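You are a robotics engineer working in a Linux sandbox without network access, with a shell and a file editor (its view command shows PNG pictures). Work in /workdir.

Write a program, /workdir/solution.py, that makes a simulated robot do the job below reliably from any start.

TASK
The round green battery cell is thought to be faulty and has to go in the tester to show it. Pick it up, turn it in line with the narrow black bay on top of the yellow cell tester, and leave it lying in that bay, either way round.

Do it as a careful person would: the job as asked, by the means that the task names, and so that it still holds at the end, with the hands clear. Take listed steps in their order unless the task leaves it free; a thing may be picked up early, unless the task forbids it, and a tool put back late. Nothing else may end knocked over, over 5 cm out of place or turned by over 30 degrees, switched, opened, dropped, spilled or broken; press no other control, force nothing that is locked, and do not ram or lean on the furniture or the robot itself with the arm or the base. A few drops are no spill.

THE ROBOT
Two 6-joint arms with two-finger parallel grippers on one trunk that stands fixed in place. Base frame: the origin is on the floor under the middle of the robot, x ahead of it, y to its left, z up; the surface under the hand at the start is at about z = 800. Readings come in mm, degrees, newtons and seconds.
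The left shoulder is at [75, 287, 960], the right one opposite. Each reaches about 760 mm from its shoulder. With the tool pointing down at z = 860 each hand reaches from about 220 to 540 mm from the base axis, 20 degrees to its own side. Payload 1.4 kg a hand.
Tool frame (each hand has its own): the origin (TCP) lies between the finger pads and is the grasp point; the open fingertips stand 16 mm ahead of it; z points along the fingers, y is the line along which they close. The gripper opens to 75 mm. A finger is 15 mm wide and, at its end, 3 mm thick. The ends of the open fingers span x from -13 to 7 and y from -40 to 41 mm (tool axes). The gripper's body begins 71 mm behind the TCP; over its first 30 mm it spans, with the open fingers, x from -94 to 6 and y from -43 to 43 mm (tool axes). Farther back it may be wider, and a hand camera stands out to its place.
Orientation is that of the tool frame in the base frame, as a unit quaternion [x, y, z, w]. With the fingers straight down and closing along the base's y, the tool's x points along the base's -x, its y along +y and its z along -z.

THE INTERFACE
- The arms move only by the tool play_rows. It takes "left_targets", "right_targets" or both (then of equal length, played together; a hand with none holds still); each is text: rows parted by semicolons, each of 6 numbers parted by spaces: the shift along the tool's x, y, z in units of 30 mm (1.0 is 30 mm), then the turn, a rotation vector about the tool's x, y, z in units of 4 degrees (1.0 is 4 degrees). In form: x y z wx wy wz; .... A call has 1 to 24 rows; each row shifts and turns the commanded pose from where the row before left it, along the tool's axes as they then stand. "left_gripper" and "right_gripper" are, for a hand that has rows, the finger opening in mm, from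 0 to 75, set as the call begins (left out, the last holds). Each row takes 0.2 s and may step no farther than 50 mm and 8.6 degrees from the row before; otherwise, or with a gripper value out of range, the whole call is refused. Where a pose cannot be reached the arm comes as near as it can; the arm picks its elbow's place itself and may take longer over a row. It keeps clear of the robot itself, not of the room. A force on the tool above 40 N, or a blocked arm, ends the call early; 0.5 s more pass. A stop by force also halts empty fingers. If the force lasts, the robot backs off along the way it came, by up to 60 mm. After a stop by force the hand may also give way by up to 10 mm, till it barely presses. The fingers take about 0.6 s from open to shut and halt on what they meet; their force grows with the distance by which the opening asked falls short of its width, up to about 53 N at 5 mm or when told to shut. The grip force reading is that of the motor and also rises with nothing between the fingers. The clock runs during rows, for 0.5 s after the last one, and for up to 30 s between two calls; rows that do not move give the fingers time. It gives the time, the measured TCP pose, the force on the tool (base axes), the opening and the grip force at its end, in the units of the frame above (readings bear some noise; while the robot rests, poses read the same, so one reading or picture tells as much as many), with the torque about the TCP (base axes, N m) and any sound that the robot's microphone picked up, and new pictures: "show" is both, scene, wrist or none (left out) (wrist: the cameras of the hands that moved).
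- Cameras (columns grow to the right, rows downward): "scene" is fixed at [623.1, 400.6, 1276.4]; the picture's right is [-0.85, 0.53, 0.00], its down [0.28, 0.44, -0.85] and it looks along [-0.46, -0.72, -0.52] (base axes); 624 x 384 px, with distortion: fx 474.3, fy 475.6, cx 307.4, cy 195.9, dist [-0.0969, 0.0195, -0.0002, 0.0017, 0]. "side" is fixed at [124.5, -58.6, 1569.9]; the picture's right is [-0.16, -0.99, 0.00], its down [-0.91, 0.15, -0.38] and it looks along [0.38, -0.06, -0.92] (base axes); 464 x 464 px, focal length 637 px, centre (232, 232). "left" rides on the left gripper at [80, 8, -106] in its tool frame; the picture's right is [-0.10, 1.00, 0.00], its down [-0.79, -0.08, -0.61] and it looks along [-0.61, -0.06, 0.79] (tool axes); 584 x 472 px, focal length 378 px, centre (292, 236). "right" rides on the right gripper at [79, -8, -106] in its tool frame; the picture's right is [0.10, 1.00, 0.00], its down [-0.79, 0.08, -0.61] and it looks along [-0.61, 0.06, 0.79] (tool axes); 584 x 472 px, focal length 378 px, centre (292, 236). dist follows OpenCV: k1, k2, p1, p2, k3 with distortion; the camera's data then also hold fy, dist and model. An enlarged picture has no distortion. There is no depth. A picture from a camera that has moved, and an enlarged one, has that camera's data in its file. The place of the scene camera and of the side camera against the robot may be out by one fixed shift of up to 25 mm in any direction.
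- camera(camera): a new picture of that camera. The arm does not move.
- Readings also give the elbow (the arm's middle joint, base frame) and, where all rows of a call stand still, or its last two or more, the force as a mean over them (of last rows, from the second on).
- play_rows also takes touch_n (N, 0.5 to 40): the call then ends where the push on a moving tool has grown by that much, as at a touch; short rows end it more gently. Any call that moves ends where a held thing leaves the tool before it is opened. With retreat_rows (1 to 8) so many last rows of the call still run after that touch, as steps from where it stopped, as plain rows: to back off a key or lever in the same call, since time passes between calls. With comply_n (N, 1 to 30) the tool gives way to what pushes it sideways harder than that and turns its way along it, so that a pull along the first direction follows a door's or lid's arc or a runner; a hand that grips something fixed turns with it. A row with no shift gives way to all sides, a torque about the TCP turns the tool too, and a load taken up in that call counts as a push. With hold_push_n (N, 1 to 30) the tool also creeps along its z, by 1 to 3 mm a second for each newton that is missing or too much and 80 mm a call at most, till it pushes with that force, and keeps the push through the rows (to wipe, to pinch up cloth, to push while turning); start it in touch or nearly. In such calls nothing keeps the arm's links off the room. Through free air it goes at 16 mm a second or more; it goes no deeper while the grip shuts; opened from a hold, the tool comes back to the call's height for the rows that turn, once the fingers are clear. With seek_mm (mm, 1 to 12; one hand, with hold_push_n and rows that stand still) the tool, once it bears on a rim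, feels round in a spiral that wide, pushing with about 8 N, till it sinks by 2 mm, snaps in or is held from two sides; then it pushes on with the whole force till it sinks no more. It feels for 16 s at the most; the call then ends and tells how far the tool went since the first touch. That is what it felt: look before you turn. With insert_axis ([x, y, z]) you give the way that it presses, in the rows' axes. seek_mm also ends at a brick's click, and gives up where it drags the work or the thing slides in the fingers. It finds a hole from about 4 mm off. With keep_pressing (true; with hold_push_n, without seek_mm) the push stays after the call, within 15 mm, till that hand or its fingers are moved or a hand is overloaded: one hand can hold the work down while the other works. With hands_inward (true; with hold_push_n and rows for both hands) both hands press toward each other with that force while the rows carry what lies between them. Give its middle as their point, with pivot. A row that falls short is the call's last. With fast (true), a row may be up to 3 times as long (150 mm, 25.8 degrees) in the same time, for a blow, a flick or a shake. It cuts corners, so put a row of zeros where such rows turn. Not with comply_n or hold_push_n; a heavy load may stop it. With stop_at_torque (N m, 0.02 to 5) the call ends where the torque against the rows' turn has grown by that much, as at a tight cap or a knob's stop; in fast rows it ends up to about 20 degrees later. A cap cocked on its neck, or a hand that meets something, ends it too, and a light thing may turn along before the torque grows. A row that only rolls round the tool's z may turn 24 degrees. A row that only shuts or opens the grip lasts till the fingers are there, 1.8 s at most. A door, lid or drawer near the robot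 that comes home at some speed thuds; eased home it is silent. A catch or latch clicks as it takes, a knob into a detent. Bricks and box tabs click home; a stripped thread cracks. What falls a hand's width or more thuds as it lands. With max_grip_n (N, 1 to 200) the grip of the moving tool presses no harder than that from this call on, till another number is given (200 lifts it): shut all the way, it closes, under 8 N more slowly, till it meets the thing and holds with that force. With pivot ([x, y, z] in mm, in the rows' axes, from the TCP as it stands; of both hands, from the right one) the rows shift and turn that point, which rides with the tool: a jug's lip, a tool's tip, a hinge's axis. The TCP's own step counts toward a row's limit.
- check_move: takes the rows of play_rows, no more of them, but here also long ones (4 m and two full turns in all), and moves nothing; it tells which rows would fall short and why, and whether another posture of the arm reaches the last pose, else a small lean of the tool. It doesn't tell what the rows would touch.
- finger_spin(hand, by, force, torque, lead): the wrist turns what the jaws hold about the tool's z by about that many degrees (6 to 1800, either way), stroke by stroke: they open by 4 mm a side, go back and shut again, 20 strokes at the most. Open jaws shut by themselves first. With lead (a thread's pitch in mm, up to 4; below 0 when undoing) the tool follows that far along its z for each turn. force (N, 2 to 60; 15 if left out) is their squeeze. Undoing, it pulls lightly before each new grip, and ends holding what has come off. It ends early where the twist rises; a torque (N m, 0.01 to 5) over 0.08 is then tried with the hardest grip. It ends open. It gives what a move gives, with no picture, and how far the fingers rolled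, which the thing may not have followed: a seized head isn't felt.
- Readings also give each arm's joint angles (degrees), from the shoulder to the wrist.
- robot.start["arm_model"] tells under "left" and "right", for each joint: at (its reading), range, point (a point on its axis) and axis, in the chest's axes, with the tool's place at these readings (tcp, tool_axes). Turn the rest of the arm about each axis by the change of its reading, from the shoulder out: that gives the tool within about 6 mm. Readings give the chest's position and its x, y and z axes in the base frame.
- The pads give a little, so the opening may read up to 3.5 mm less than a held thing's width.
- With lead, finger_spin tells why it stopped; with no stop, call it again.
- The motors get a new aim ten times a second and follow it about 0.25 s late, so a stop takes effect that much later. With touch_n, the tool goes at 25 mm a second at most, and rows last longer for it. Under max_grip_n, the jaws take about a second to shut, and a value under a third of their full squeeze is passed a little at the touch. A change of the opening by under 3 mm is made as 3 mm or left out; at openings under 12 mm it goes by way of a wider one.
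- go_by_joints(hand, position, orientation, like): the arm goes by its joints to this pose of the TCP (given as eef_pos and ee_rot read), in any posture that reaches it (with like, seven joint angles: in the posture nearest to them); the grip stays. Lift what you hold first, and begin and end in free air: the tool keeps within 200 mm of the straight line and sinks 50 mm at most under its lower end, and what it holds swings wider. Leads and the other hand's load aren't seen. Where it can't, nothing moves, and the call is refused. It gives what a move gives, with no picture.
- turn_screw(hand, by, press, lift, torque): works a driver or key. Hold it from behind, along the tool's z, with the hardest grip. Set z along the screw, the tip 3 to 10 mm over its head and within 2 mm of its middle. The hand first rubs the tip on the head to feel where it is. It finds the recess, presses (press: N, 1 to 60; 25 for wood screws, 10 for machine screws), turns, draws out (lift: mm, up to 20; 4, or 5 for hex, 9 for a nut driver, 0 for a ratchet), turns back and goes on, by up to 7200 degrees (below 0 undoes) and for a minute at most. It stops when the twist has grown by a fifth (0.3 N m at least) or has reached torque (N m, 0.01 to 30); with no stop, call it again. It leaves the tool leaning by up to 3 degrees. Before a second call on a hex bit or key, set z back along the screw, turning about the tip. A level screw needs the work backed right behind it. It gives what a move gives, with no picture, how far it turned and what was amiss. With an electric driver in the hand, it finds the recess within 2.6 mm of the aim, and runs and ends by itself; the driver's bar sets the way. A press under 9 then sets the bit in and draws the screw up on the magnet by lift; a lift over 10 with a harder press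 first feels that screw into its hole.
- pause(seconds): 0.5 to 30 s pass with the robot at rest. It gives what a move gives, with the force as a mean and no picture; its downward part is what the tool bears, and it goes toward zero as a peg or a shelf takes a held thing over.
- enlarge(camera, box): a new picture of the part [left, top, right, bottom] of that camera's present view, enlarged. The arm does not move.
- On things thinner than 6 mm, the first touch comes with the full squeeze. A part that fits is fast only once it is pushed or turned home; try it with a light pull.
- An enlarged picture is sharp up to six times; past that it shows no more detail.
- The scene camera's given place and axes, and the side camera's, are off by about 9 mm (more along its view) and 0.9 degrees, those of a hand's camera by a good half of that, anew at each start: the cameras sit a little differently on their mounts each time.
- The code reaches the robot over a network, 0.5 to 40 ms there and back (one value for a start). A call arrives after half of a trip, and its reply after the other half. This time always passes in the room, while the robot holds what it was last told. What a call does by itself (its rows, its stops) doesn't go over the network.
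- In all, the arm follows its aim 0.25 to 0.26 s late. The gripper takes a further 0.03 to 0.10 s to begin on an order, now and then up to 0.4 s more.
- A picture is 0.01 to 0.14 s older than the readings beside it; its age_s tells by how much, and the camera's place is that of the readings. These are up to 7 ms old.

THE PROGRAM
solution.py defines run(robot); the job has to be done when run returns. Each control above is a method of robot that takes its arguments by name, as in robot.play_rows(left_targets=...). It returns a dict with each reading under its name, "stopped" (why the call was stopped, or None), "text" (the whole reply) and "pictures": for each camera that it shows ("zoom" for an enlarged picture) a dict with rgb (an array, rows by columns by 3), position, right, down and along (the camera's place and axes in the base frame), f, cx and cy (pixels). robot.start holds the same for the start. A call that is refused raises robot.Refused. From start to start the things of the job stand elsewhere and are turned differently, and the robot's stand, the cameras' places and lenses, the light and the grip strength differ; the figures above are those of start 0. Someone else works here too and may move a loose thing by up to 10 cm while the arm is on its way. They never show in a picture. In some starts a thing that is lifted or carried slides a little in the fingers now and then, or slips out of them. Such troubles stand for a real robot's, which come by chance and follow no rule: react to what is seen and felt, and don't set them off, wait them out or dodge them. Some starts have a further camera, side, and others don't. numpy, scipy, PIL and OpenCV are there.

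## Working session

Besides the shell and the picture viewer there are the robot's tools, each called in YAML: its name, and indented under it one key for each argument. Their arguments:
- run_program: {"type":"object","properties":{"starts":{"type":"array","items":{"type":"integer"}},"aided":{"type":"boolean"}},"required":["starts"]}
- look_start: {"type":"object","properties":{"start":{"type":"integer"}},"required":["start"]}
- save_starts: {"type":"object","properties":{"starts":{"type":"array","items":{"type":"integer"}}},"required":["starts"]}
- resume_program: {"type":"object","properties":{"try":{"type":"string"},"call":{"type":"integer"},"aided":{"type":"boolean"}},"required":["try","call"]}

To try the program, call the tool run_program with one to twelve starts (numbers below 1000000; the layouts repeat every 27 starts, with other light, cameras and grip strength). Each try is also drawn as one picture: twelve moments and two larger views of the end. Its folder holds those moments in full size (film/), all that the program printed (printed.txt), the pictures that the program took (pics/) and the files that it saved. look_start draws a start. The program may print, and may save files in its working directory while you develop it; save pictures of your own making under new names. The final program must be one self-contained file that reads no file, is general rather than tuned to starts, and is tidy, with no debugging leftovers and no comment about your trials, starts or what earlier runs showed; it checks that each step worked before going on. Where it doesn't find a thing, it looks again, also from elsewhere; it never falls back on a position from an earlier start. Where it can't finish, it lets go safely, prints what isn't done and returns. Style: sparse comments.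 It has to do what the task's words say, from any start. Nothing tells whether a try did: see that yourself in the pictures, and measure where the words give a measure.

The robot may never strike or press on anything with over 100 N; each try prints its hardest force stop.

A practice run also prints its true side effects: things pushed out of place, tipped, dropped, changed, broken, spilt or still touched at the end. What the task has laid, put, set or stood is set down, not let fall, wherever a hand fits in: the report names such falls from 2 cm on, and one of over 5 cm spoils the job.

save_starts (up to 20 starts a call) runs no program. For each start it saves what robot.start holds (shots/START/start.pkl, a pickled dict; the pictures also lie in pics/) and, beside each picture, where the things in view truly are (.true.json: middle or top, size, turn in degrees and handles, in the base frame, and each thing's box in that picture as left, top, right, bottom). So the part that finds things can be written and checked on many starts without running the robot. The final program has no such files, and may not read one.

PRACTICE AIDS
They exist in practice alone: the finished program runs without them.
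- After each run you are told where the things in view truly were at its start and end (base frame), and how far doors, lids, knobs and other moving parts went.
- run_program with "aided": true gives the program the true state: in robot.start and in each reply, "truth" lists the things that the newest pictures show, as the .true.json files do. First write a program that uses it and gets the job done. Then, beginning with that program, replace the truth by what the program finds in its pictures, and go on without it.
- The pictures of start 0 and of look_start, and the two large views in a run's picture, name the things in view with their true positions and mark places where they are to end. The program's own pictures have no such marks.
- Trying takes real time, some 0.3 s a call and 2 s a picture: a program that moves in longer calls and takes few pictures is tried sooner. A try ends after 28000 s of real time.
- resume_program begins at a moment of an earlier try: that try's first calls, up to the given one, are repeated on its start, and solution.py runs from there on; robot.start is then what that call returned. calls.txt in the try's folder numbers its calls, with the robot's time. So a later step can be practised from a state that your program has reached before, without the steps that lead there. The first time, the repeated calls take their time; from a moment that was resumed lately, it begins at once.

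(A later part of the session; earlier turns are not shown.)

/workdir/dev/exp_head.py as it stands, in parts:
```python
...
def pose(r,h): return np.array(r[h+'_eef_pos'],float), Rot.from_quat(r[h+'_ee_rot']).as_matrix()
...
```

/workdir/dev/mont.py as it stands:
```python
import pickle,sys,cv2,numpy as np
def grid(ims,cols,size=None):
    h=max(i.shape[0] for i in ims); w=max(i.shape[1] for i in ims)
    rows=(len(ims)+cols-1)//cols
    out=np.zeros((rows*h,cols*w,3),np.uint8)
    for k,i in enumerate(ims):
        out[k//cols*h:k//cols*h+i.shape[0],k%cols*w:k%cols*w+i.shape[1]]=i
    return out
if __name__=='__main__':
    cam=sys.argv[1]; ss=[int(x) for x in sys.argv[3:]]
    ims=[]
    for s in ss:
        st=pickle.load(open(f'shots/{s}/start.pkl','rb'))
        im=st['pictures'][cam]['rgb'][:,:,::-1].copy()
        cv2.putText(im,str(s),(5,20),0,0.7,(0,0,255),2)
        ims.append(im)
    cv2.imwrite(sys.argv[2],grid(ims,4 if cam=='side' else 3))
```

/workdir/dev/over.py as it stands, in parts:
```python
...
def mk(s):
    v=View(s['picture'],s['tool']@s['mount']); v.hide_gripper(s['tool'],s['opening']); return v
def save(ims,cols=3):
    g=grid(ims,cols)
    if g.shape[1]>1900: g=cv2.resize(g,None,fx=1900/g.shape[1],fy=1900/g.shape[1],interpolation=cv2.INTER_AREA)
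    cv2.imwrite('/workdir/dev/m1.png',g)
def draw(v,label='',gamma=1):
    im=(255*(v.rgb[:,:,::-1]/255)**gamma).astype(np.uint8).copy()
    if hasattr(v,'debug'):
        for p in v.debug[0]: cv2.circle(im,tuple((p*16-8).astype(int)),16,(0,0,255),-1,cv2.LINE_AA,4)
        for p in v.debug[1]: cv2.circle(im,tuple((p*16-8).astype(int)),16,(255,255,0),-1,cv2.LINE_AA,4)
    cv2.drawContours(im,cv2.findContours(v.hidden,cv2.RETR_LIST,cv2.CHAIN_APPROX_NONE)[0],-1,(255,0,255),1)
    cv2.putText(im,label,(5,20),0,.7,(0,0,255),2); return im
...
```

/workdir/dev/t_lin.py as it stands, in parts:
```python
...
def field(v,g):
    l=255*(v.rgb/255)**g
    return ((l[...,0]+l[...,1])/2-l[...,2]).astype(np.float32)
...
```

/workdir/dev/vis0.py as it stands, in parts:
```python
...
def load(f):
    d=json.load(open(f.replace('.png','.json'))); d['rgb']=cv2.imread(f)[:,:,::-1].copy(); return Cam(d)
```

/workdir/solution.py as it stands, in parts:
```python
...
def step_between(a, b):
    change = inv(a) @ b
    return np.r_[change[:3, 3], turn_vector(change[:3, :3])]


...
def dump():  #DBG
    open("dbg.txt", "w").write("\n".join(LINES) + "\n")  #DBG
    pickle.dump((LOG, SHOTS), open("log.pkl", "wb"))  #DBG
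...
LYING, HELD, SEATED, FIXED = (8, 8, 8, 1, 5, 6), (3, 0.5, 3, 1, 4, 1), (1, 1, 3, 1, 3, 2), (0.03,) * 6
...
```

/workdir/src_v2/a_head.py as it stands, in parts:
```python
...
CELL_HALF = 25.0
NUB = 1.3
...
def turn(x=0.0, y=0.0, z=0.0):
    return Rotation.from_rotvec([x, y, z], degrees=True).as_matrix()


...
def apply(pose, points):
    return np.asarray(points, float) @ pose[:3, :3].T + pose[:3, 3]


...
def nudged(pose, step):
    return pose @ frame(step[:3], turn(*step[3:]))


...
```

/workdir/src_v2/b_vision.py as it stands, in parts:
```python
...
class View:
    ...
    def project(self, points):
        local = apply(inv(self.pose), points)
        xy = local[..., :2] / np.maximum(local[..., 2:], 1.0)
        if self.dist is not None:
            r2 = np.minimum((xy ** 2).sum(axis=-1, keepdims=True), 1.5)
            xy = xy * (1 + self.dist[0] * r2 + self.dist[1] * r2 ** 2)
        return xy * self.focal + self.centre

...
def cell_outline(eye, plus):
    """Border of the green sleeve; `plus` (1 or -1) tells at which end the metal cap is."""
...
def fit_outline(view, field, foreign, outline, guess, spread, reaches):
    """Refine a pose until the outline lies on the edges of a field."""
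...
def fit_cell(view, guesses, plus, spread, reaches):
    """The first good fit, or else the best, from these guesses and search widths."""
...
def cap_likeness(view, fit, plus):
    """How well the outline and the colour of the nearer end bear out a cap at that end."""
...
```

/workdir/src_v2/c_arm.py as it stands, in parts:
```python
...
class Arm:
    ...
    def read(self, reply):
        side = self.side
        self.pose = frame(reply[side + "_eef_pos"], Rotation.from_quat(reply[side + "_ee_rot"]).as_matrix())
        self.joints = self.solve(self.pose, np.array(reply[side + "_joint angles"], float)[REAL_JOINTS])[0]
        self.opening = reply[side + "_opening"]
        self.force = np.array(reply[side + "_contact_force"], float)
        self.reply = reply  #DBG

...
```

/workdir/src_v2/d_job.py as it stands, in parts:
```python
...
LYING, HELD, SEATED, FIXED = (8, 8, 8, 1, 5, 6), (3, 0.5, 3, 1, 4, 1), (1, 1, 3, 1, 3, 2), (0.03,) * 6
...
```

View /workdir/dev/m1.png

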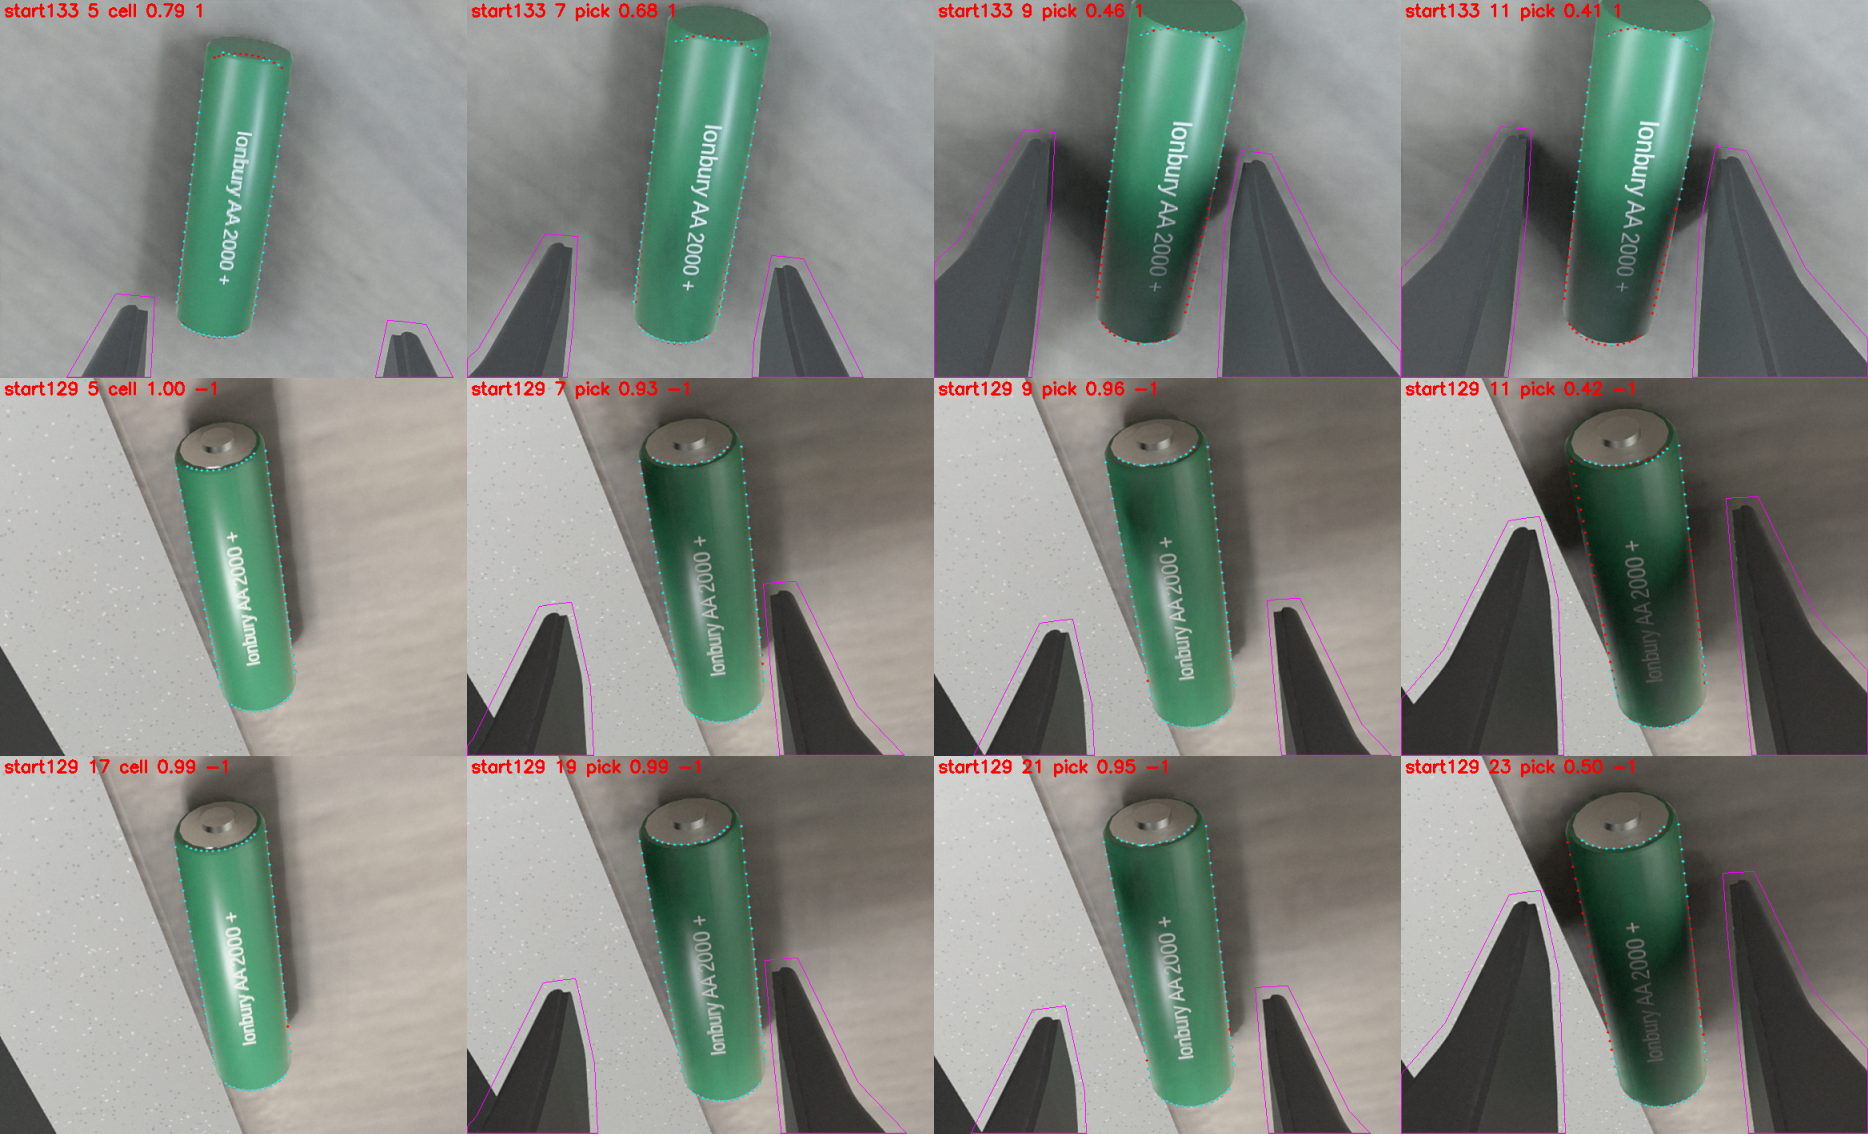

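```bash
cd /workdir && cat dev/over.py dev/t_cap.py; python - <<'E'
import sys,pickle,numpy as np; sys.path[:0]=['/workdir','/workdir/dev']
from over import *
L,S=pickle.load(open('runs/021_start133/log.pkl','rb'))
for i in (5,7):
    s=S[i]; v=mk(s); rgb=v.rgb
    print(np.median(rgb.reshape(-1,3),axis=0), rgb[55:62,300:320].mean((0,1)) if i==5 else rgb[20:30,300:320].mean((0,1)), rgb[200:210,260:270].mean((0,1)))
    for plus in (1,-1):
        f=fit_cell(v,[s['cell']],plus,np.minimum(LYING,4),(8,))
        end=np.sign(apply(inv(f.pose), v.pose[:3, 3])[0])
        ring = [turn(x=angle) @ (end * (CELL_HALF - NUB * (end == plus)), 4, 0) for angle in range(0, 360, 60)]
        p=v.project(apply(f.pose,ring)); print(plus,end,f.share,p.round().tolist(), cap_likeness(v,f,plus))
E
```

```text
import sys,pickle,cv2,numpy as np; sys.path[:0]=['/workdir','/workdir/dev']
from mont import grid
from solution import *
def mk(s):
    v=View(s['picture'],s['tool']@s['mount']); v.hide_gripper(s['tool'],s['opening']); return v
def save(ims,cols=3):
    g=grid(ims,cols)
    if g.shape[1]>1900: g=cv2.resize(g,None,fx=1900/g.shape[1],fy=1900/g.shape[1],interpolation=cv2.INTER_AREA)
    cv2.imwrite('/workdir/dev/m1.png',g)
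def draw(v,label='',gamma=1):
    im=(255*(v.rgb[:,:,::-1]/255)**gamma).astype(np.uint8).copy()
    if hasattr(v,'debug'):
        for p in v.debug[0]: cv2.circle(im,tuple((p*16-8).astype(int)),16,(0,0,255),-1,cv2.LINE_AA,4)
        for p in v.debug[1]: cv2.circle(im,tuple((p*16-8).astype(int)),16,(255,255,0),-1,cv2.LINE_AA,4)
    cv2.drawContours(im,cv2.findContours(v.hidden,cv2.RETR_LIST,cv2.CHAIN_APPROX_NONE)[0],-1,(255,0,255),1)
    cv2.putText(im,label,(5,20),0,.7,(0,0,255),2); return im
if __name__=='__main__':
    L,S=pickle.load(open(sys.argv[1]+'/log.pkl','rb')); ims=[]
    print([(i,s['tag']) for i,s in enumerate(S)])
    for i in map(int,sys.argv[2:]):
        s=S[i]; v=mk(s)
        if 'cell' in s: fit_outline(v,v.green,v.is_black,lambda e: cell_outline(e,s["plus"]),s["cell"],[1e-3]*6,(6,))
        ims.append(draw(v,f"{i} {s['tag']}",.7))
    save(ims)
import sys,pickle,cv2,numpy as np,glob; sys.path[:0]=['/workdir','/workdir/dev']
from over import *
ims=[]
for f in sorted(sum([glob.glob(f'runs/{p}*/log.pkl') for p in sys.argv[1:]],[])):
    L,S=pickle.load(open(f,'rb'))
    T=[s for s in S if 'cell' in s and s['picture']['f']>400 and s['tag'] in('cell','pick')][:3]
    line=f[5:17]
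    for k,s in enumerate(T):
        v=mk(s); end=np.sign(apply(inv(s['cell']),v.pose[:3,3])[0]); out=[]
        for plus in (end,-end):
            fit=fit_cell(v,[s['cell']],plus,np.minimum(LYING,4),(8,20))
            ring=[turn(x=a)@(end*(CELL_HALF-NUB*(end==plus)),4,0) for a in range(0,360,15)]
            u,w=v.project(apply(fit.pose,ring)).astype(int).T; c=v.rgb[w.clip(0,471),u.clip(0,583)]
            out.append(f"{fit.share:.2f} {np.median((c[:,1]-c[:,0])/(c[:,1]+c[:,0]+10)):5.2f}")
        line+=f" | cap {out[0]} flat {out[1]}"
        if k<2:
            c=v.project(apply(s['cell'],(end*25,0,0))); im=cv2.getRectSubPix(v.rgb[:,:,::-1].astype(np.uint8),(190,150),tuple(map(float,c)))
            cv2.putText(im,f[14:17],(2,14),0,.5,(0,0,255),1); ims.append(im)
    print(line, 'used','cap' if T[-1]['plus']==end else 'flat')
save(ims,8)
[137. 142. 140.] [66.71429  91.921425 77.692856] [ 69.26 136.38 106.29]
1 -1.0 0.8157894736842105 [[339.0, 97.0], [323.0, 107.0], [292.0, 103.0], [278.0, 88.0], [294.0, 78.0], [325.0, 82.0]] 0.8157894736842105
-1 -1.0 0.7763157894736842 [[339.0, 100.0], [322.0, 111.0], [291.0, 107.0], [277.0, 91.0], [294.0, 81.0], [324.0, 85.0]] 0.3763157894736841
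[119. 129. 122.] [56.69  84.775 68.375] [ 59.9  132.25  99.66]
1 -1.0 0.6842105263157895 [[345.0, 83.0], [327.0, 100.0], [290.0, 96.0], [272.0, 76.0], [291.0, 60.0], [327.0, 64.0]] 0.6842105263157895
-1 -1.0 0.5263157894736842 [[344.0, 94.0], [326.0, 112.0], [289.0, 108.0], [271.0, 87.0], [290.0, 70.0], [326.0, 73.0]] 0.1263157894736841
```

```bash
cd /workdir && cat > dev/t_field.py <<'E'
import sys,pickle,cv2,numpy as np,glob; sys.path[:0]=['/workdir','/workdir/dev']
from over import *
import solution
def fields(v):
    r,g,b=cv2.split(v.rgb); R,G,B=cv2.split((v.rgb/255)**2.2)
    tint=(g-r)/(g+r+10); t=tint-np.median(tint)
    out={'cur':v.green}
    out['tint']=500*np.clip(t,-.1,1)
    out['tclip']=700*np.clip(t,-.05,.16)
    out['ttanh']=150*np.tanh(np.maximum(t,-.06)/.17)
    lum=cv2.GaussianBlur(R+G,(0,0),v.focal[0]/200)
    out['norm']=np.maximum(250*(G-R)/(lum+.01),-30)
    out['ntanh']=130*np.tanh(np.maximum((G-R)/(lum+.01),-.1)/.4)
    return out
if __name__=='__main__':
  res=[]
  for f in sorted(sum([glob.glob(f'runs/{p}*/log.pkl') for p in sys.argv[1:]],[])):
    L,S=pickle.load(open(f,'rb'))
    T=[(i,s) for i,s in enumerate(S[:60]) if 'cell' in s and s['picture']['f']>400]
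    for i,s in T:
        v=mk(s); row={}
        sp={'cell':LYING,'pick':LYING,'line':HELD,'verify':SEATED}[s['tag']]
        for n,fl in fields(v).items():
            v.green=fl.astype(np.float32)
            fit=fit_cell(v,[s['cell']],s['plus'],np.minimum(sp,4),(8,20))
            row[n]=(fit.share,fit.pose)
        res.append((f[5:17],i,s['tag'],s['tool'],s['cell'],row))
  pickle.dump(res,open('dev/field.pkl','wb'))
  for tag in ('cell','pick','line','verify'):
    rows=[r for r in res if r[2]==tag]; print(tag,len(rows))
    for n in rows[0][5]:
        sh=np.array([r[5][n][0] for r in rows]); good=[r for r in rows if r[5]['cur'][0]>.88]
        d=np.array([step_between(r[5]['cur'][1],r[5][n][1]) for r in good])
        print(f"  {n:6s} share pct",np.percentile(sh,[0,5,25,50]).round(2),'bias',d.mean(0).round(2),'sd',d.std(0).round(2))
E
python dev/t_field.py 019 020 021
```

```text
Traceback (most recent call last):
  File "/workdir/dev/t_field.py", line 22, in <module>
    sp={'cell':LYING,'pick':LYING,'line':HELD,'verify':SEATED}[s['tag']]
       ~~~~~~~~~~~~~~~~~~~~~~~~~~~~~~~~~~~~~~~~~~~~~~~~~~~~~~~^^^^^^^^^^
KeyError: 'carry'
```

```bash
cd /workdir && sed -i "s/'line':HELD,/'line':HELD,'carry':HELD,/" dev/t_field.py && python dev/t_field.py 019 020 021
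```

```text
cell 34
  cur    share pct [0.63 0.73 0.94 0.96] bias [-0.  0.  0.  0. -0. -0.] sd [0. 0. 0. 0. 0. 0.]
  tint   share pct [0.66 0.71 0.76 0.8 ] bias [ 1.63 -0.08 -3.2  -0.   -2.47  0.04] sd [0.68 0.28 1.12 0.   0.78 0.24]
  tclip  share pct [0.72 0.76 0.85 0.89] bias [-0.   -0.05 -0.22 -0.   -0.95  0.03] sd [0.78 0.09 1.21 0.   1.16 0.12]
  ttanh  share pct [0.59 0.67 0.81 0.87] bias [-0.28 -0.06  0.19 -0.   -0.88  0.02] sd [1.03 0.11 1.53 0.   1.26 0.12]
  norm   share pct [0.74 0.75 0.95 0.96] bias [ 0.06  0.   -0.13  0.   -0.01 -0.  ] sd [0.07 0.01 0.13 0.   0.11 0.01]
  ntanh  share pct [0.67 0.73 0.92 0.97] bias [-0.44  0.01  0.64 -0.   -0.22 -0.02] sd [0.22 0.05 0.29 0.   0.59 0.05]
pick 85
  cur    share pct [0.41 0.47 0.67 0.79] bias [ 0.  0.  0.  0. -0. -0.] sd [0. 0. 0. 0. 0. 0.]
  tint   share pct [0.45 0.5  0.62 0.72] bias [ 1.21 -0.09 -1.84 -0.   -1.38  0.03] sd [0.46 0.14 0.71 0.   0.64 0.1 ]
  tclip  share pct [0.38 0.44 0.67 0.76] bias [ 0.23 -0.05 -0.46 -0.   -0.5   0.  ] sd [0.55 0.08 0.64 0.   0.98 0.11]
  ttanh  share pct [0.38 0.41 0.66 0.75] bias [-0.07 -0.03 -0.09 -0.   -0.42  0.01] sd [0.58 0.08 0.76 0.   0.81 0.1 ]
  norm   share pct [0.37 0.41 0.67 0.79] bias [ 0.11 -0.   -0.13  0.    0.07 -0.  ] sd [0.11 0.01 0.07 0.   0.29 0.02]
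  ntanh  share pct [0.37 0.45 0.67 0.79] bias [-0.34  0.01  0.32  0.   -0.14 -0.01] sd [0.19 0.02 0.15 0.   0.5  0.05]
line 79
  cur    share pct [0.78 0.83 0.88 0.92] bias [ 0.  0.  0. -0. -0. -0.] sd [0. 0. 0. 0. 0. 0.]
  tint   share pct [0.7  0.74 0.87 0.9 ] bias [ 0.61 -0.02 -0.74  0.   -0.33  0.03] sd [0.89 0.09 0.99 0.   0.73 0.09]
  tclip  share pct [0.63 0.81 0.9  0.92] bias [-0.29 -0.01  0.21  0.    0.23  0.03] sd [0.83 0.06 0.85 0.   0.61 0.09]
  ttanh  share pct [0.7  0.84 0.9  0.92] bias [-0.54 -0.    0.52 -0.    0.42  0.02] sd [0.87 0.06 0.89 0.   0.62 0.08]
  norm   share pct [0.76 0.82 0.88 0.9 ] bias [ 0.1  -0.   -0.09 -0.    0.05  0.  ] sd [0.33 0.02 0.28 0.   0.21 0.03]
  ntanh  share pct [0.78 0.85 0.87 0.92] bias [-0.17 -0.    0.13 -0.    0.01  0.01] sd [0.46 0.03 0.36 0.   0.27 0.03]
verify 25
  cur    share pct [0.78 0.81 0.95 0.99] bias [ 0.  0. -0. -0. -0.  0.] sd [0. 0. 0. 0. 0. 0.]
  tint   share pct [0.54 0.59 0.68 0.72] bias [-0.1  -0.06  0.02  0.   -1.39  0.04] sd [0.8  0.1  1.19 0.   0.81 0.19]
  tclip  share pct [0.61 0.61 0.75 0.8 ] bias [-1.09 -0.03  1.42  0.   -1.12 -0.01] sd [0.79 0.09 1.19 0.   1.   0.14]
  ttanh  share pct [0.61 0.63 0.75 0.8 ] bias [-1.68  0.02  2.18 -0.   -0.86  0.01] sd [1.01 0.13 1.44 0.   1.32 0.14]
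  norm   share pct [0.75 0.8  0.95 0.99] bias [-0.13  0.01  0.2   0.    0.09 -0.  ] sd [0.1  0.01 0.14 0.   0.09 0.01]
  ntanh  share pct [0.76 0.8  0.89 0.96] bias [-0.61  0.01  0.63  0.   -0.53  0.01] sd [0.26 0.03 0.31 0.   0.53 0.05]
```

```bash
cd /workdir && cat > dev/t_field2.py <<'E'
import sys,pickle,cv2,numpy as np,glob; sys.path[:0]=['/workdir','/workdir/dev']
from over import *
def variants(v):
    r,g,b=cv2.split(v.rgb); R,G,B=cv2.split((v.rgb/255)**2.2)
    s=cv2.GaussianBlur(v.rgb,(0,0),1); r_,g_,b_=cv2.split(s)
    loose=((g_>1.2*r_+3)&(g_>1.04*b_)).astype(np.uint8)
    core=cv2.erode(loose,cv2.getStructuringElement(cv2.MORPH_ELLIPSE,(11,11)))>0
    lum=cv2.GaussianBlur(R+G,(0,0),v.focal[0]/200)
    norm_=np.maximum(250*(G-R)/(lum+.01),-30)
    lum2=cv2.GaussianBlur(R+G,(0,0),v.focal[0]/100)
    norm2=np.maximum(400*(G-R)/(lum2+.01),-30)
    black2=(g<125)&(np.minimum(r,b)>0.93*g-2)
    return {'cur':(v.green,v.is_black),'core':(v.green,v.is_black|core),'normcore':(norm_,v.is_black|core),
      'norm2core':(norm2,v.is_black|core),'n2c_b2':(norm2,black2|core),'n2c_nob':(norm2,core)}
SP={'cell':LYING,'pick':LYING,'line':HELD,'carry':HELD,'verify':SEATED}
if __name__=='__main__':
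  res=[]
  for f in sorted(sum([glob.glob(f'runs/{p}*/log.pkl') for p in sys.argv[1:]],[])):
    L,S=pickle.load(open(f,'rb'))
    T=[(i,s) for i,s in enumerate(S[:60]) if 'cell' in s and s['picture']['f']>400]
    for i,s in T:
        v=mk(s); row={}
        for n,(fl,fo) in variants(v).items():
            v.green=fl.astype(np.float32); v.is_black=fo
            fit=fit_cell(v,[s['cell']],s['plus'],np.minimum(SP[s['tag']],4),(8,20))
            row[n]=(fit.share,fit.pose)
        res.append((f[5:17],i,s['tag'],s['tool'],s['cell'],row))
  pickle.dump(res,open('dev/field.pkl','wb'))
  for tag in ('cell','pick','line','verify'):
    rows=[r for r in res if r[2]==tag]; print(tag,len(rows))
    for n in rows[0][5]:
        sh=np.array([r[5][n][0] for r in rows]); good=[r for r in rows if r[5]['cur'][0]>.88]
        d=np.array([step_between(r[5]['cur'][1],r[5][n][1]) for r in good])
        print(f"  {n:10s} share pct",np.percentile(sh,[0,5,25,50]).round(2),'bias',d.mean(0).round(2),'sd',d.std(0).round(2))
E
python dev/t_field2.py 019 020 021
```

```text
cell 34
  cur        share pct [0.63 0.73 0.94 0.96] bias [-0.  0.  0.  0. -0. -0.] sd [0. 0. 0. 0. 0. 0.]
  core       share pct [0.63 0.81 0.9  0.95] bias [-0.16 -0.    0.05 -0.   -0.52 -0.01] sd [0.32 0.01 0.1  0.   1.21 0.1 ]
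  normcore   share pct [0.79 0.8  0.88 0.93] bias [-0.07  0.   -0.1  -0.   -0.51 -0.  ] sd [0.21 0.01 0.15 0.   0.71 0.07]
  norm2core  share pct [0.8  0.82 0.88 0.94] bias [-0.05  0.   -0.08 -0.   -0.35 -0.01] sd [0.2  0.02 0.18 0.   0.79 0.07]
  n2c_b2     share pct [0.79 0.82 0.88 0.94] bias [-0.05  0.   -0.08 -0.   -0.35 -0.01] sd [0.2  0.02 0.18 0.   0.79 0.07]
  n2c_nob    share pct [0.79 0.82 0.88 0.94] bias [-0.05  0.   -0.08 -0.   -0.35 -0.01] sd [0.2  0.02 0.18 0.   0.79 0.07]
pick 85
  cur        share pct [0.41 0.47 0.67 0.79] bias [ 0.  0.  0.  0. -0. -0.] sd [0. 0. 0. 0. 0. 0.]
  core       share pct [0.34 0.48 0.68 0.84] bias [-0.15  0.    0.05 -0.   -0.31  0.01] sd [0.24 0.01 0.1  0.   0.58 0.04]
  normcore   share pct [0.45 0.52 0.71 0.84] bias [-0.05  0.   -0.08 -0.   -0.29  0.  ] sd [0.26 0.01 0.13 0.   0.64 0.05]
  norm2core  share pct [0.39 0.54 0.72 0.86] bias [-0.08  0.   -0.05 -0.   -0.32  0.01] sd [0.24 0.01 0.12 0.   0.58 0.05]
  n2c_b2     share pct [0.42 0.59 0.76 0.89] bias [-0.08 -0.   -0.05 -0.   -0.32  0.  ] sd [0.24 0.01 0.12 0.   0.58 0.04]
  n2c_nob    share pct [0.45 0.69 0.79 0.91] bias [-0.08 -0.   -0.05 -0.   -0.32  0.  ] sd [0.24 0.01 0.12 0.   0.58 0.04]
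line 79
  cur        share pct [0.78 0.83 0.88 0.92] bias [ 0.  0.  0. -0. -0. -0.] sd [0. 0. 0. 0. 0. 0.]
  core       share pct [0.63 0.79 0.88 0.92] bias [-0.05  0.    0.02  0.   -0.06  0.  ] sd [0.16 0.   0.06 0.   0.2  0.01]
  normcore   share pct [0.63 0.8  0.87 0.9 ] bias [ 0.04 -0.   -0.07 -0.   -0.02  0.  ] sd [0.39 0.02 0.3  0.   0.26 0.03]
  norm2core  share pct [0.63 0.83 0.87 0.9 ] bias [ 0.13  0.   -0.17  0.   -0.1   0.01] sd [0.4  0.03 0.32 0.   0.26 0.03]
  n2c_b2     share pct [0.63 0.83 0.88 0.92] bias [ 0.13  0.   -0.17  0.   -0.1   0.01] sd [0.4  0.03 0.32 0.   0.26 0.03]
  n2c_nob    share pct [0.63 0.83 0.88 0.92] bias [ 0.13  0.   -0.17  0.   -0.1   0.01] sd [0.4  0.03 0.32 0.   0.26 0.03]
verify 25
  cur        share pct [0.78 0.81 0.95 0.99] bias [ 0.  0. -0. -0. -0.  0.] sd [0. 0. 0. 0. 0. 0.]
  core       share pct [0.75 0.75 0.82 0.87] bias [-0.29  0.    0.05  0.   -0.97  0.01] sd [0.18 0.01 0.09 0.   0.35 0.05]
  normcore   share pct [0.67 0.77 0.83 0.87] bias [-0.47  0.01  0.25 -0.   -1.05 -0.01] sd [0.14 0.02 0.15 0.   0.51 0.08]
  norm2core  share pct [0.75 0.77 0.83 0.86] bias [-0.37  0.01  0.06 -0.   -1.26 -0.02] sd [0.22 0.02 0.17 0.   0.99 0.12]
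  n2c_b2     share pct [0.75 0.77 0.83 0.86] bias [-0.37  0.01  0.06 -0.   -1.25 -0.02] sd [0.22 0.02 0.17 0.   1.   0.12]
  n2c_nob    share pct [0.75 0.77 0.83 0.86] bias [-0.37  0.01  0.06 -0.   -1.25 -0.02] sd [0.22 0.02 0.17 0.   1.   0.12]
```

```bash
cd /workdir && cat > dev/t_field3.py <<'E'
import sys,pickle,cv2,numpy as np,glob; sys.path[:0]=['/workdir','/workdir/dev']
from over import *
from t_field2 import variants,SP
res=pickle.load(open('dev/field.pkl','rb')); n=sys.argv[1]; tag=sys.argv[2]
rows=sorted([r for r in res if r[2]==tag],key=lambda r:r[5][n][0])[:12]; ims=[]
for name,i,tag,tool,cell,row in rows:
    s=pickle.load(open(f'runs/{name}/log.pkl','rb'))[1][i]; v=mk(s); fl,fo=variants(v)[n]
    f=fit_outline(v,fl,fo,lambda e: cell_outline(e,s["plus"]),row[n][1],[1e-3]*6,(3.2,))
    ims.append(cv2.resize(draw(v,f"{name[4:]} {i} {f.share:.2f} {s['plus']}",.8),None,fx=.8,fy=.8,interpolation=cv2.INTER_AREA))
save(ims,4)
E
python dev/t_field3.py n2c_nob pick
```

```text
(no output)
```

View /workdir/dev/m1.png

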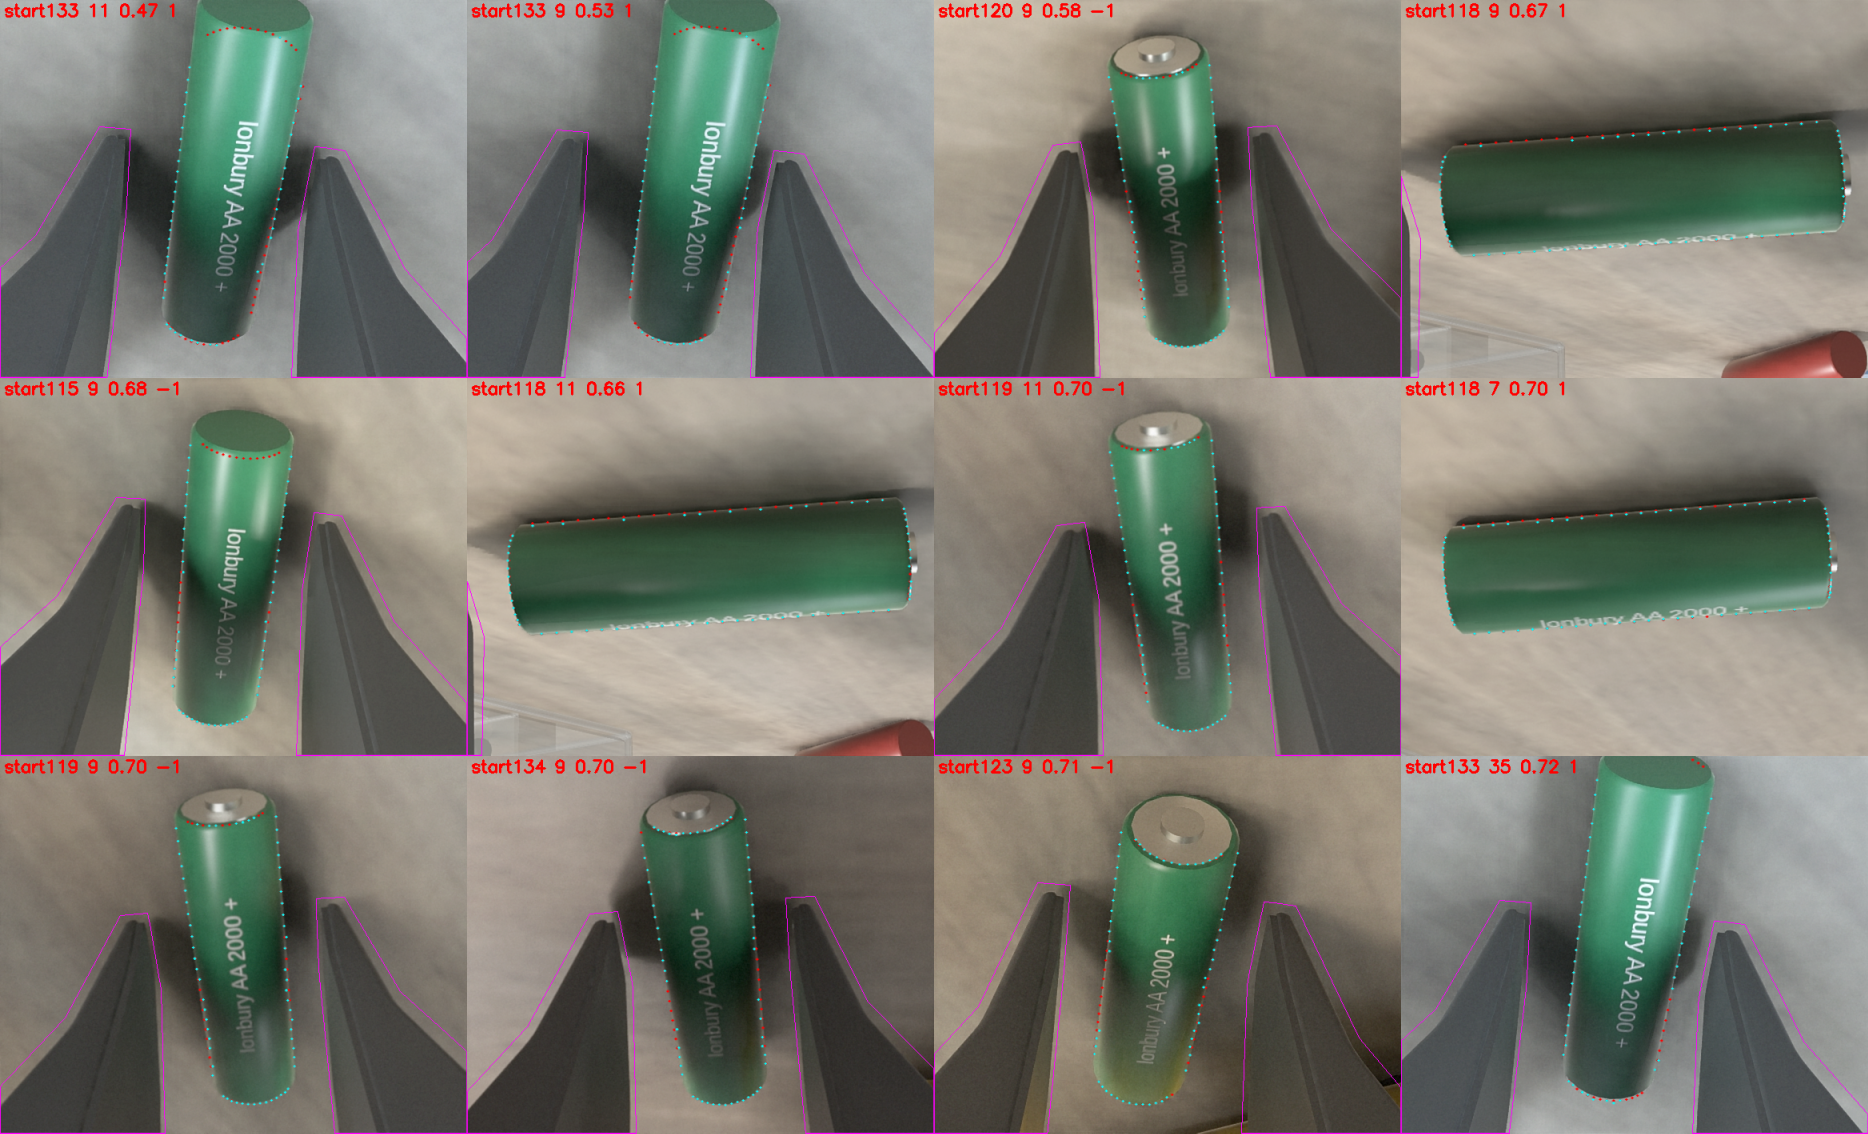

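```bash
cd /workdir && cat > dev/t_field4.py <<'E'
import sys,pickle,cv2,numpy as np,glob; sys.path[:0]=['/workdir','/workdir/dev']
from over import *
def variants(v):
    r,g,b=cv2.split(v.rgb); R,G,B=cv2.split((v.rgb/255)**2.2)
    loose=((g>1.2*r+3)&(g>1.04*b)).astype(np.uint8)
    core=lambda k,m=loose: cv2.erode(m,np.ones((k,k),np.uint8))>0
    lum2=cv2.GaussianBlur(R+G,(0,0),v.focal[0]/100)
    n2=np.maximum(400*(G-R)/(lum2+.01),-30)
    black2=(g<125)&(np.minimum(r,b)>0.93*g-2)
    return {'cur':(v.green,v.is_black),'n2':(n2,black2&False),'n2c11':(n2,core(11)),'n2c15':(n2,core(15)),'n2c15b2':(n2,core(15)|black2),'n2c15b':(n2,core(15)|v.is_black)}
SP={'cell':LYING,'pick':LYING,'line':HELD,'carry':HELD,'verify':SEATED}
if __name__=='__main__':
  res=[]; rng=np.random.default_rng(0)
  for f in sorted(sum([glob.glob(f'runs/{p}*/log.pkl') for p in sys.argv[1:]],[])):
    L,S=pickle.load(open(f,'rb'))
    T=[(i,s) for i,s in enumerate(S[:40]) if 'cell' in s and s['picture']['f']>400]
    for i,s in T:
        v0,v=mk(S[i-1]),mk(s); row={}; sp=SP[s['tag']]
        V0,V=variants(v0),variants(v)
        gs=[nudged(s['cell'],rng.normal(size=6)*np.minimum(np.array(sp)*.5,(2,2,2,0,2,2))) for _ in range(3)]
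        plus=s['plus']
        if f[5:17]=='019_start115': plus=-plus
        for n in V:
            v0.green,v0.is_black=V0[n]; v.green,v.is_black=V[n]; out=[]
            for g in gs:
                fit=fit_cell(v0,[g],plus,sp,(6,14))
                fit=fit_cell(v,[fit.pose],plus,np.minimum(sp,4),(8,))
                out.append(fit)
            row[n]=out
        res.append((f[5:17],i,s['tag'],s['tool'],s['cell'],row))
  pickle.dump(res,open('dev/field4.pkl','wb'))
  for tag in ('cell','pick','line','verify'):
    rows=[r for r in res if r[2]==tag]; print(tag,len(rows))
    for n in rows[0][5]:
        sh=np.array([f.share for r in rows for f in r[5][n]])
        rep=np.array([max(norm(a.pose[:3,3]-b.pose[:3,3]) for a in r[5][n] for b in r[5][n]) for r in rows])
        d=np.array([step_between(r[4],f.pose) for r in rows for f in r[5][n]])
        print(f"  {n:8s} share",np.percentile(sh,[0,5,25,50]).round(2),'repeat',np.percentile(rep,[50,90,100]).round(2),'bias',np.median(d,0)[[0,1,2,4]].round(2),'p95',np.percentile(abs(d),95,axis=0)[[0,1,2,4]].round(2))
E
time python dev/t_field4.py 019 020 021
```

```text
cell 32
  cur      share [0.63 0.72 0.93 0.96] repeat [0.01 0.08 4.31] bias [-0.  0.  0.  0.] p95 [0.11 0.01 0.14 0.36]
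  n2       share [0.75 0.78 0.95 0.97] repeat [0.01 0.08 3.88] bias [ 0.04  0.   -0.08 -0.  ] p95 [0.32 0.11 0.5  0.81]
  n2c11    share [0.75 0.82 0.93 0.95] repeat [0.01 0.07 0.64] bias [ 0.02  0.   -0.07 -0.02] p95 [ 3.66  0.14  1.26 13.13]
  n2c15    share [0.78 0.82 0.95 0.97] repeat [0.01 0.07 0.78] bias [ 0.03  0.   -0.08 -0.01] p95 [ 3.68  0.11  1.26 13.13]
  n2c15b2  share [0.78 0.82 0.95 0.97] repeat [0.01 0.07 0.78] bias [ 0.03  0.   -0.08 -0.01] p95 [ 3.68  0.11  1.26 13.13]
  n2c15b   share [0.76 0.82 0.95 0.97] repeat [0.01 0.07 0.78] bias [ 0.03  0.   -0.08 -0.01] p95 [ 3.68  0.11  1.26 13.13]
pick 79
  cur      share [0.21 0.45 0.66 0.8 ] repeat [0.   0.46 9.32] bias [0. 0. 0. 0.] p95 [1.16 0.04 0.21 0.59]
  n2       share [0.46 0.55 0.78 0.89] repeat [ 0.    2.87 20.44] bias [ 0.08 -0.   -0.1   0.  ] p95 [3.16 0.41 2.72 6.85]
  n2c11    share [0.42 0.62 0.79 0.87] repeat [ 0.    1.29 12.69] bias [ 0.04 -0.   -0.06 -0.07] p95 [ 4.07  0.3   1.78 11.  ]
  n2c15    share [0.46 0.64 0.79 0.91] repeat [0.   0.04 6.35] bias [ 0.07 -0.   -0.09 -0.01] p95 [ 4.6   0.24  0.8  10.84]
  n2c15b2  share [0.39 0.59 0.79 0.89] repeat [ 0.    0.06 13.99] bias [ 0.07 -0.   -0.09 -0.01] p95 [ 4.58  0.24  0.72 10.84]
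  n2c15b   share [0.32 0.53 0.72 0.88] repeat [ 0.    0.03 11.3 ] bias [ 0.06 -0.   -0.07 -0.  ] p95 [ 4.17  0.24  0.84 10.84]
line 79
  cur      share [0.56 0.79 0.87 0.92] repeat [0.01 0.04 6.36] bias [-0. -0.  0.  0.] p95 [0.58 0.03 0.32 1.  ]
  n2       share [0.76 0.82 0.87 0.93] repeat [0.01 0.03 0.1 ] bias [ 0.15 -0.   -0.14  0.03] p95 [0.83 0.08 0.83 0.82]
  n2c11    share [0.74 0.82 0.88 0.93] repeat [0.01 0.03 0.06] bias [ 0.11 -0.   -0.09 -0.04] p95 [0.71 0.08 0.83 0.76]
  n2c15    share [0.72 0.81 0.85 0.92] repeat [0.01 0.03 0.68] bias [ 0.13 -0.   -0.12  0.01] p95 [0.83 0.08 0.83 0.76]
  n2c15b2  share [0.72 0.81 0.85 0.92] repeat [0.01 0.03 0.68] bias [ 0.13 -0.   -0.12  0.01] p95 [0.83 0.08 0.83 0.76]
  n2c15b   share [0.72 0.82 0.85 0.9 ] repeat [0.01 0.03 0.68] bias [ 0.13 -0.   -0.12  0.01] p95 [0.84 0.08 0.83 0.76]
verify 25
  cur      share [0.58 0.76 0.92 0.99] repeat [0.01 0.12 2.38] bias [ 0.01 -0.   -0.01 -0.01] p95 [2.04 0.01 0.18 3.01]
  n2       share [0.62 0.82 0.92 0.99] repeat [0.01 1.27 2.69] bias [-0.02  0.01  0.04  0.08] p95 [2.58 0.07 0.55 3.37]
  n2c11    share [0.72 0.79 0.86 0.92] repeat [0.02 0.92 2.69] bias [-0.16  0.01  0.06 -0.87] p95 [2.24 0.07 0.55 3.37]
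  n2c15    share [0.74 0.82 0.89 0.95] repeat [0.01 0.08 2.69] bias [-0.02  0.01  0.04  0.06] p95 [2.24 0.07 0.51 3.36]
  n2c15b2  share [0.74 0.8  0.89 0.95] repeat [0.01 0.03 0.16] bias [-0.02  0.01  0.06  0.08] p95 [1.89 0.07 0.49 3.24]
  n2c15b   share [0.74 0.8  0.89 0.95] repeat [0.01 0.06 0.17] bias [-0.02  0.01  0.06  0.06] p95 [1.89 0.07 0.49 3.24]
real	1m2.318s
user	1m1.843s
sys	0m0.640s
```

```bash
cd /workdir && python - <<'E'
import re
s=open('dev/t_field4.py').read()
a=s.index("    lum2="); b=s.index("SP={")
s=s[:a]+'''    black2=(g<125)&(np.minimum(r,b)>0.93*g-2); fo=core(15)|black2
    def nl(k): return np.maximum(400*(G-R)/(cv2.blur(cv2.blur(R+G,(k,k)),(k,k))+.01),-30)
    k=lambda d: int(v.focal[0]/d)|1
    def ng(k,e): return np.maximum(100*(G-R)/(cv2.blur(cv2.blur(np.maximum(G-R,0),(k,k)),(k,k))+e),-30)
    return {'cur':(v.green,v.is_black),'curc':(v.green,fo),'l40':(nl(k(40)),fo),'l20':(nl(k(20)),fo),'g20':(ng(k(20),.01),fo),'g10':(ng(k(10),.01),fo),'g20b':(ng(k(20),.02),fo)}
'''+s[b:]
s+='''
  for n in res[0][5]:
    sp=[]
    for name in sorted({r[0] for r in res}):
        H=[(inv(r[3])@r[5][n][0].pose)[:3,3] for r in res if r[0]==name and r[2] in('line','carry')]
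        if len(H)>1: sp.append(np.ptp(H,axis=0))
    print(n,'held spread',np.percentile(sp,[50,90,100],axis=0)[:,[0,2]].round(2).tolist())
'''
open('dev/t_field4.py','w').write(s)
E
python dev/t_field4.py 019 020 021
```

```text
cell 32
  cur      share [0.63 0.72 0.93 0.96] repeat [0.01 0.08 4.31] bias [-0.  0.  0.  0.] p95 [0.11 0.01 0.14 0.36]
  curc     share [0.63 0.78 0.95 0.97] repeat [0.01 0.03 0.88] bias [-0.  0.  0.  0.] p95 [ 3.69  0.12  1.35 13.15]
  l40      share [0.76 0.82 0.95 0.97] repeat [0.   0.05 0.78] bias [ 0.03  0.   -0.07 -0.01] p95 [ 3.68  0.11  1.27 13.11]
  l20      share [0.67 0.79 0.95 0.97] repeat [0.01 0.03 0.08] bias [ 0.01  0.   -0.03 -0.01] p95 [ 3.71  0.12  1.3  13.21]
  g20      share [0.78 0.79 0.95 0.97] repeat [0.   0.01 0.08] bias [-0.13  0.01  0.24  0.11] p95 [ 3.79  0.17  1.43 13.21]
  g10      share [0.67 0.81 0.95 0.97] repeat [0.   0.06 1.08] bias [-0.04  0.    0.06  0.04] p95 [ 3.72  0.12  1.34 13.29]
  g20b     share [0.68 0.79 0.95 0.97] repeat [0.   0.01 0.06] bias [-0.12  0.01  0.22  0.12] p95 [ 3.77  0.09  1.42 13.22]
pick 79
  cur      share [0.21 0.45 0.66 0.8 ] repeat [0.   0.46 9.32] bias [0. 0. 0. 0.] p95 [1.16 0.04 0.21 0.59]
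  curc     share [0.37 0.51 0.71 0.83] repeat [ 0.    0.24 11.29] bias [ 0. -0.  0. -0.] p95 [ 4.07  0.07  0.75 10.93]
  l40      share [0.39 0.57 0.79 0.88] repeat [ 0.    0.22 16.65] bias [ 0.08 -0.   -0.09 -0.02] p95 [ 4.58  0.26  1.04 11.02]
  l20      share [0.34 0.61 0.79 0.91] repeat [0.   0.37 6.31] bias [ 0.05 -0.   -0.06 -0.02] p95 [ 4.09  0.3   1.54 11.  ]
  g20      share [0.42 0.65 0.78 0.91] repeat [0.   0.06 5.55] bias [-0.07 -0.    0.08  0.04] p95 [ 4.13  0.37  0.86 10.85]
  g10      share [0.42 0.62 0.79 0.91] repeat [0.   0.07 2.4 ] bias [-0.   -0.    0.    0.02] p95 [ 4.08  0.27  0.69 10.9 ]
  g20b     share [0.41 0.64 0.79 0.91] repeat [0.   0.03 5.54] bias [-0.06 -0.    0.07  0.03] p95 [ 4.13  0.2   1.47 10.86]
line 79
  cur      share [0.56 0.79 0.87 0.92] repeat [0.01 0.04 6.36] bias [-0. -0.  0.  0.] p95 [0.58 0.03 0.32 1.  ]
  curc     share [0.58 0.82 0.87 0.92] repeat [0.01 0.04 6.33] bias [-0. -0.  0.  0.] p95 [0.56 0.03 0.25 1.  ]
  l40      share [0.74 0.81 0.85 0.9 ] repeat [0.01 0.03 0.52] bias [ 0.14 -0.   -0.13  0.02] p95 [0.84 0.08 0.83 0.82]
  l20      share [0.74 0.79 0.87 0.92] repeat [0.01 0.03 0.65] bias [ 0.17  0.   -0.18 -0.02] p95 [0.76 0.08 0.77 0.91]
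  g20      share [0.6  0.81 0.9  0.95] repeat [0.01 0.02 5.85] bias [ 0.01  0.   -0.02  0.02] p95 [0.82 0.07 0.92 0.77]
  g10      share [0.77 0.81 0.9  0.95] repeat [0.01 0.02 0.09] bias [ 0.06  0.   -0.08  0.03] p95 [0.79 0.07 0.86 0.76]
  g20b     share [0.63 0.81 0.9  0.93] repeat [0.01 0.02 5.87] bias [ 0.    0.   -0.02  0.02] p95 [0.78 0.07 0.92 0.78]
verify 25
  cur      share [0.58 0.76 0.92 0.99] repeat [0.01 0.12 2.38] bias [ 0.01 -0.   -0.01 -0.01] p95 [2.04 0.01 0.18 3.01]
  curc     share [0.76 0.76 0.87 0.95] repeat [0.01 0.09 0.45] bias [ 0.02 -0.   -0.02 -0.01] p95 [2.01 0.01 0.17 2.92]
  l40      share [0.74 0.8  0.89 0.95] repeat [0.01 0.04 0.07] bias [-0.01  0.01  0.06  0.08] p95 [1.9  0.07 0.5  3.23]
  l20      share [0.74 0.78 0.89 0.95] repeat [0.01 0.05 0.19] bias [ 0.1   0.   -0.09 -0.01] p95 [2.   0.07 0.6  2.81]
  g20      share [0.78 0.8  0.91 0.95] repeat [0.01 0.05 0.6 ] bias [-0.06  0.01  0.12  0.08] p95 [1.9  0.03 0.3  3.07]
  g10      share [0.75 0.79 0.88 0.95] repeat [0.01 0.07 0.37] bias [-0.02  0.    0.04  0.03] p95 [1.96 0.04 0.32 2.95]
  g20b     share [0.72 0.79 0.89 0.95] repeat [0.01 0.05 0.18] bias [-0.06  0.01  0.11  0.07] p95 [1.91 0.02 0.27 3.07]
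cur held spread [[0.33, 0.34], [1.05, 0.63], [6.01, 3.18]]
curc held spread [[0.29, 0.32], [1.04, 0.61], [6.0, 3.14]]
l40 held spread [[0.42, 0.52], [0.75, 0.96], [1.41, 1.23]]
l20 held spread [[0.31, 0.41], [0.65, 0.82], [1.33, 0.93]]
g20 held spread [[0.4, 0.56], [0.97, 1.24], [2.7, 1.55]]
g10 held spread [[0.39, 0.45], [0.9, 1.11], [1.34, 1.32]]
g20b held spread [[0.32, 0.47], [0.85, 1.05], [1.34, 1.29]]
```

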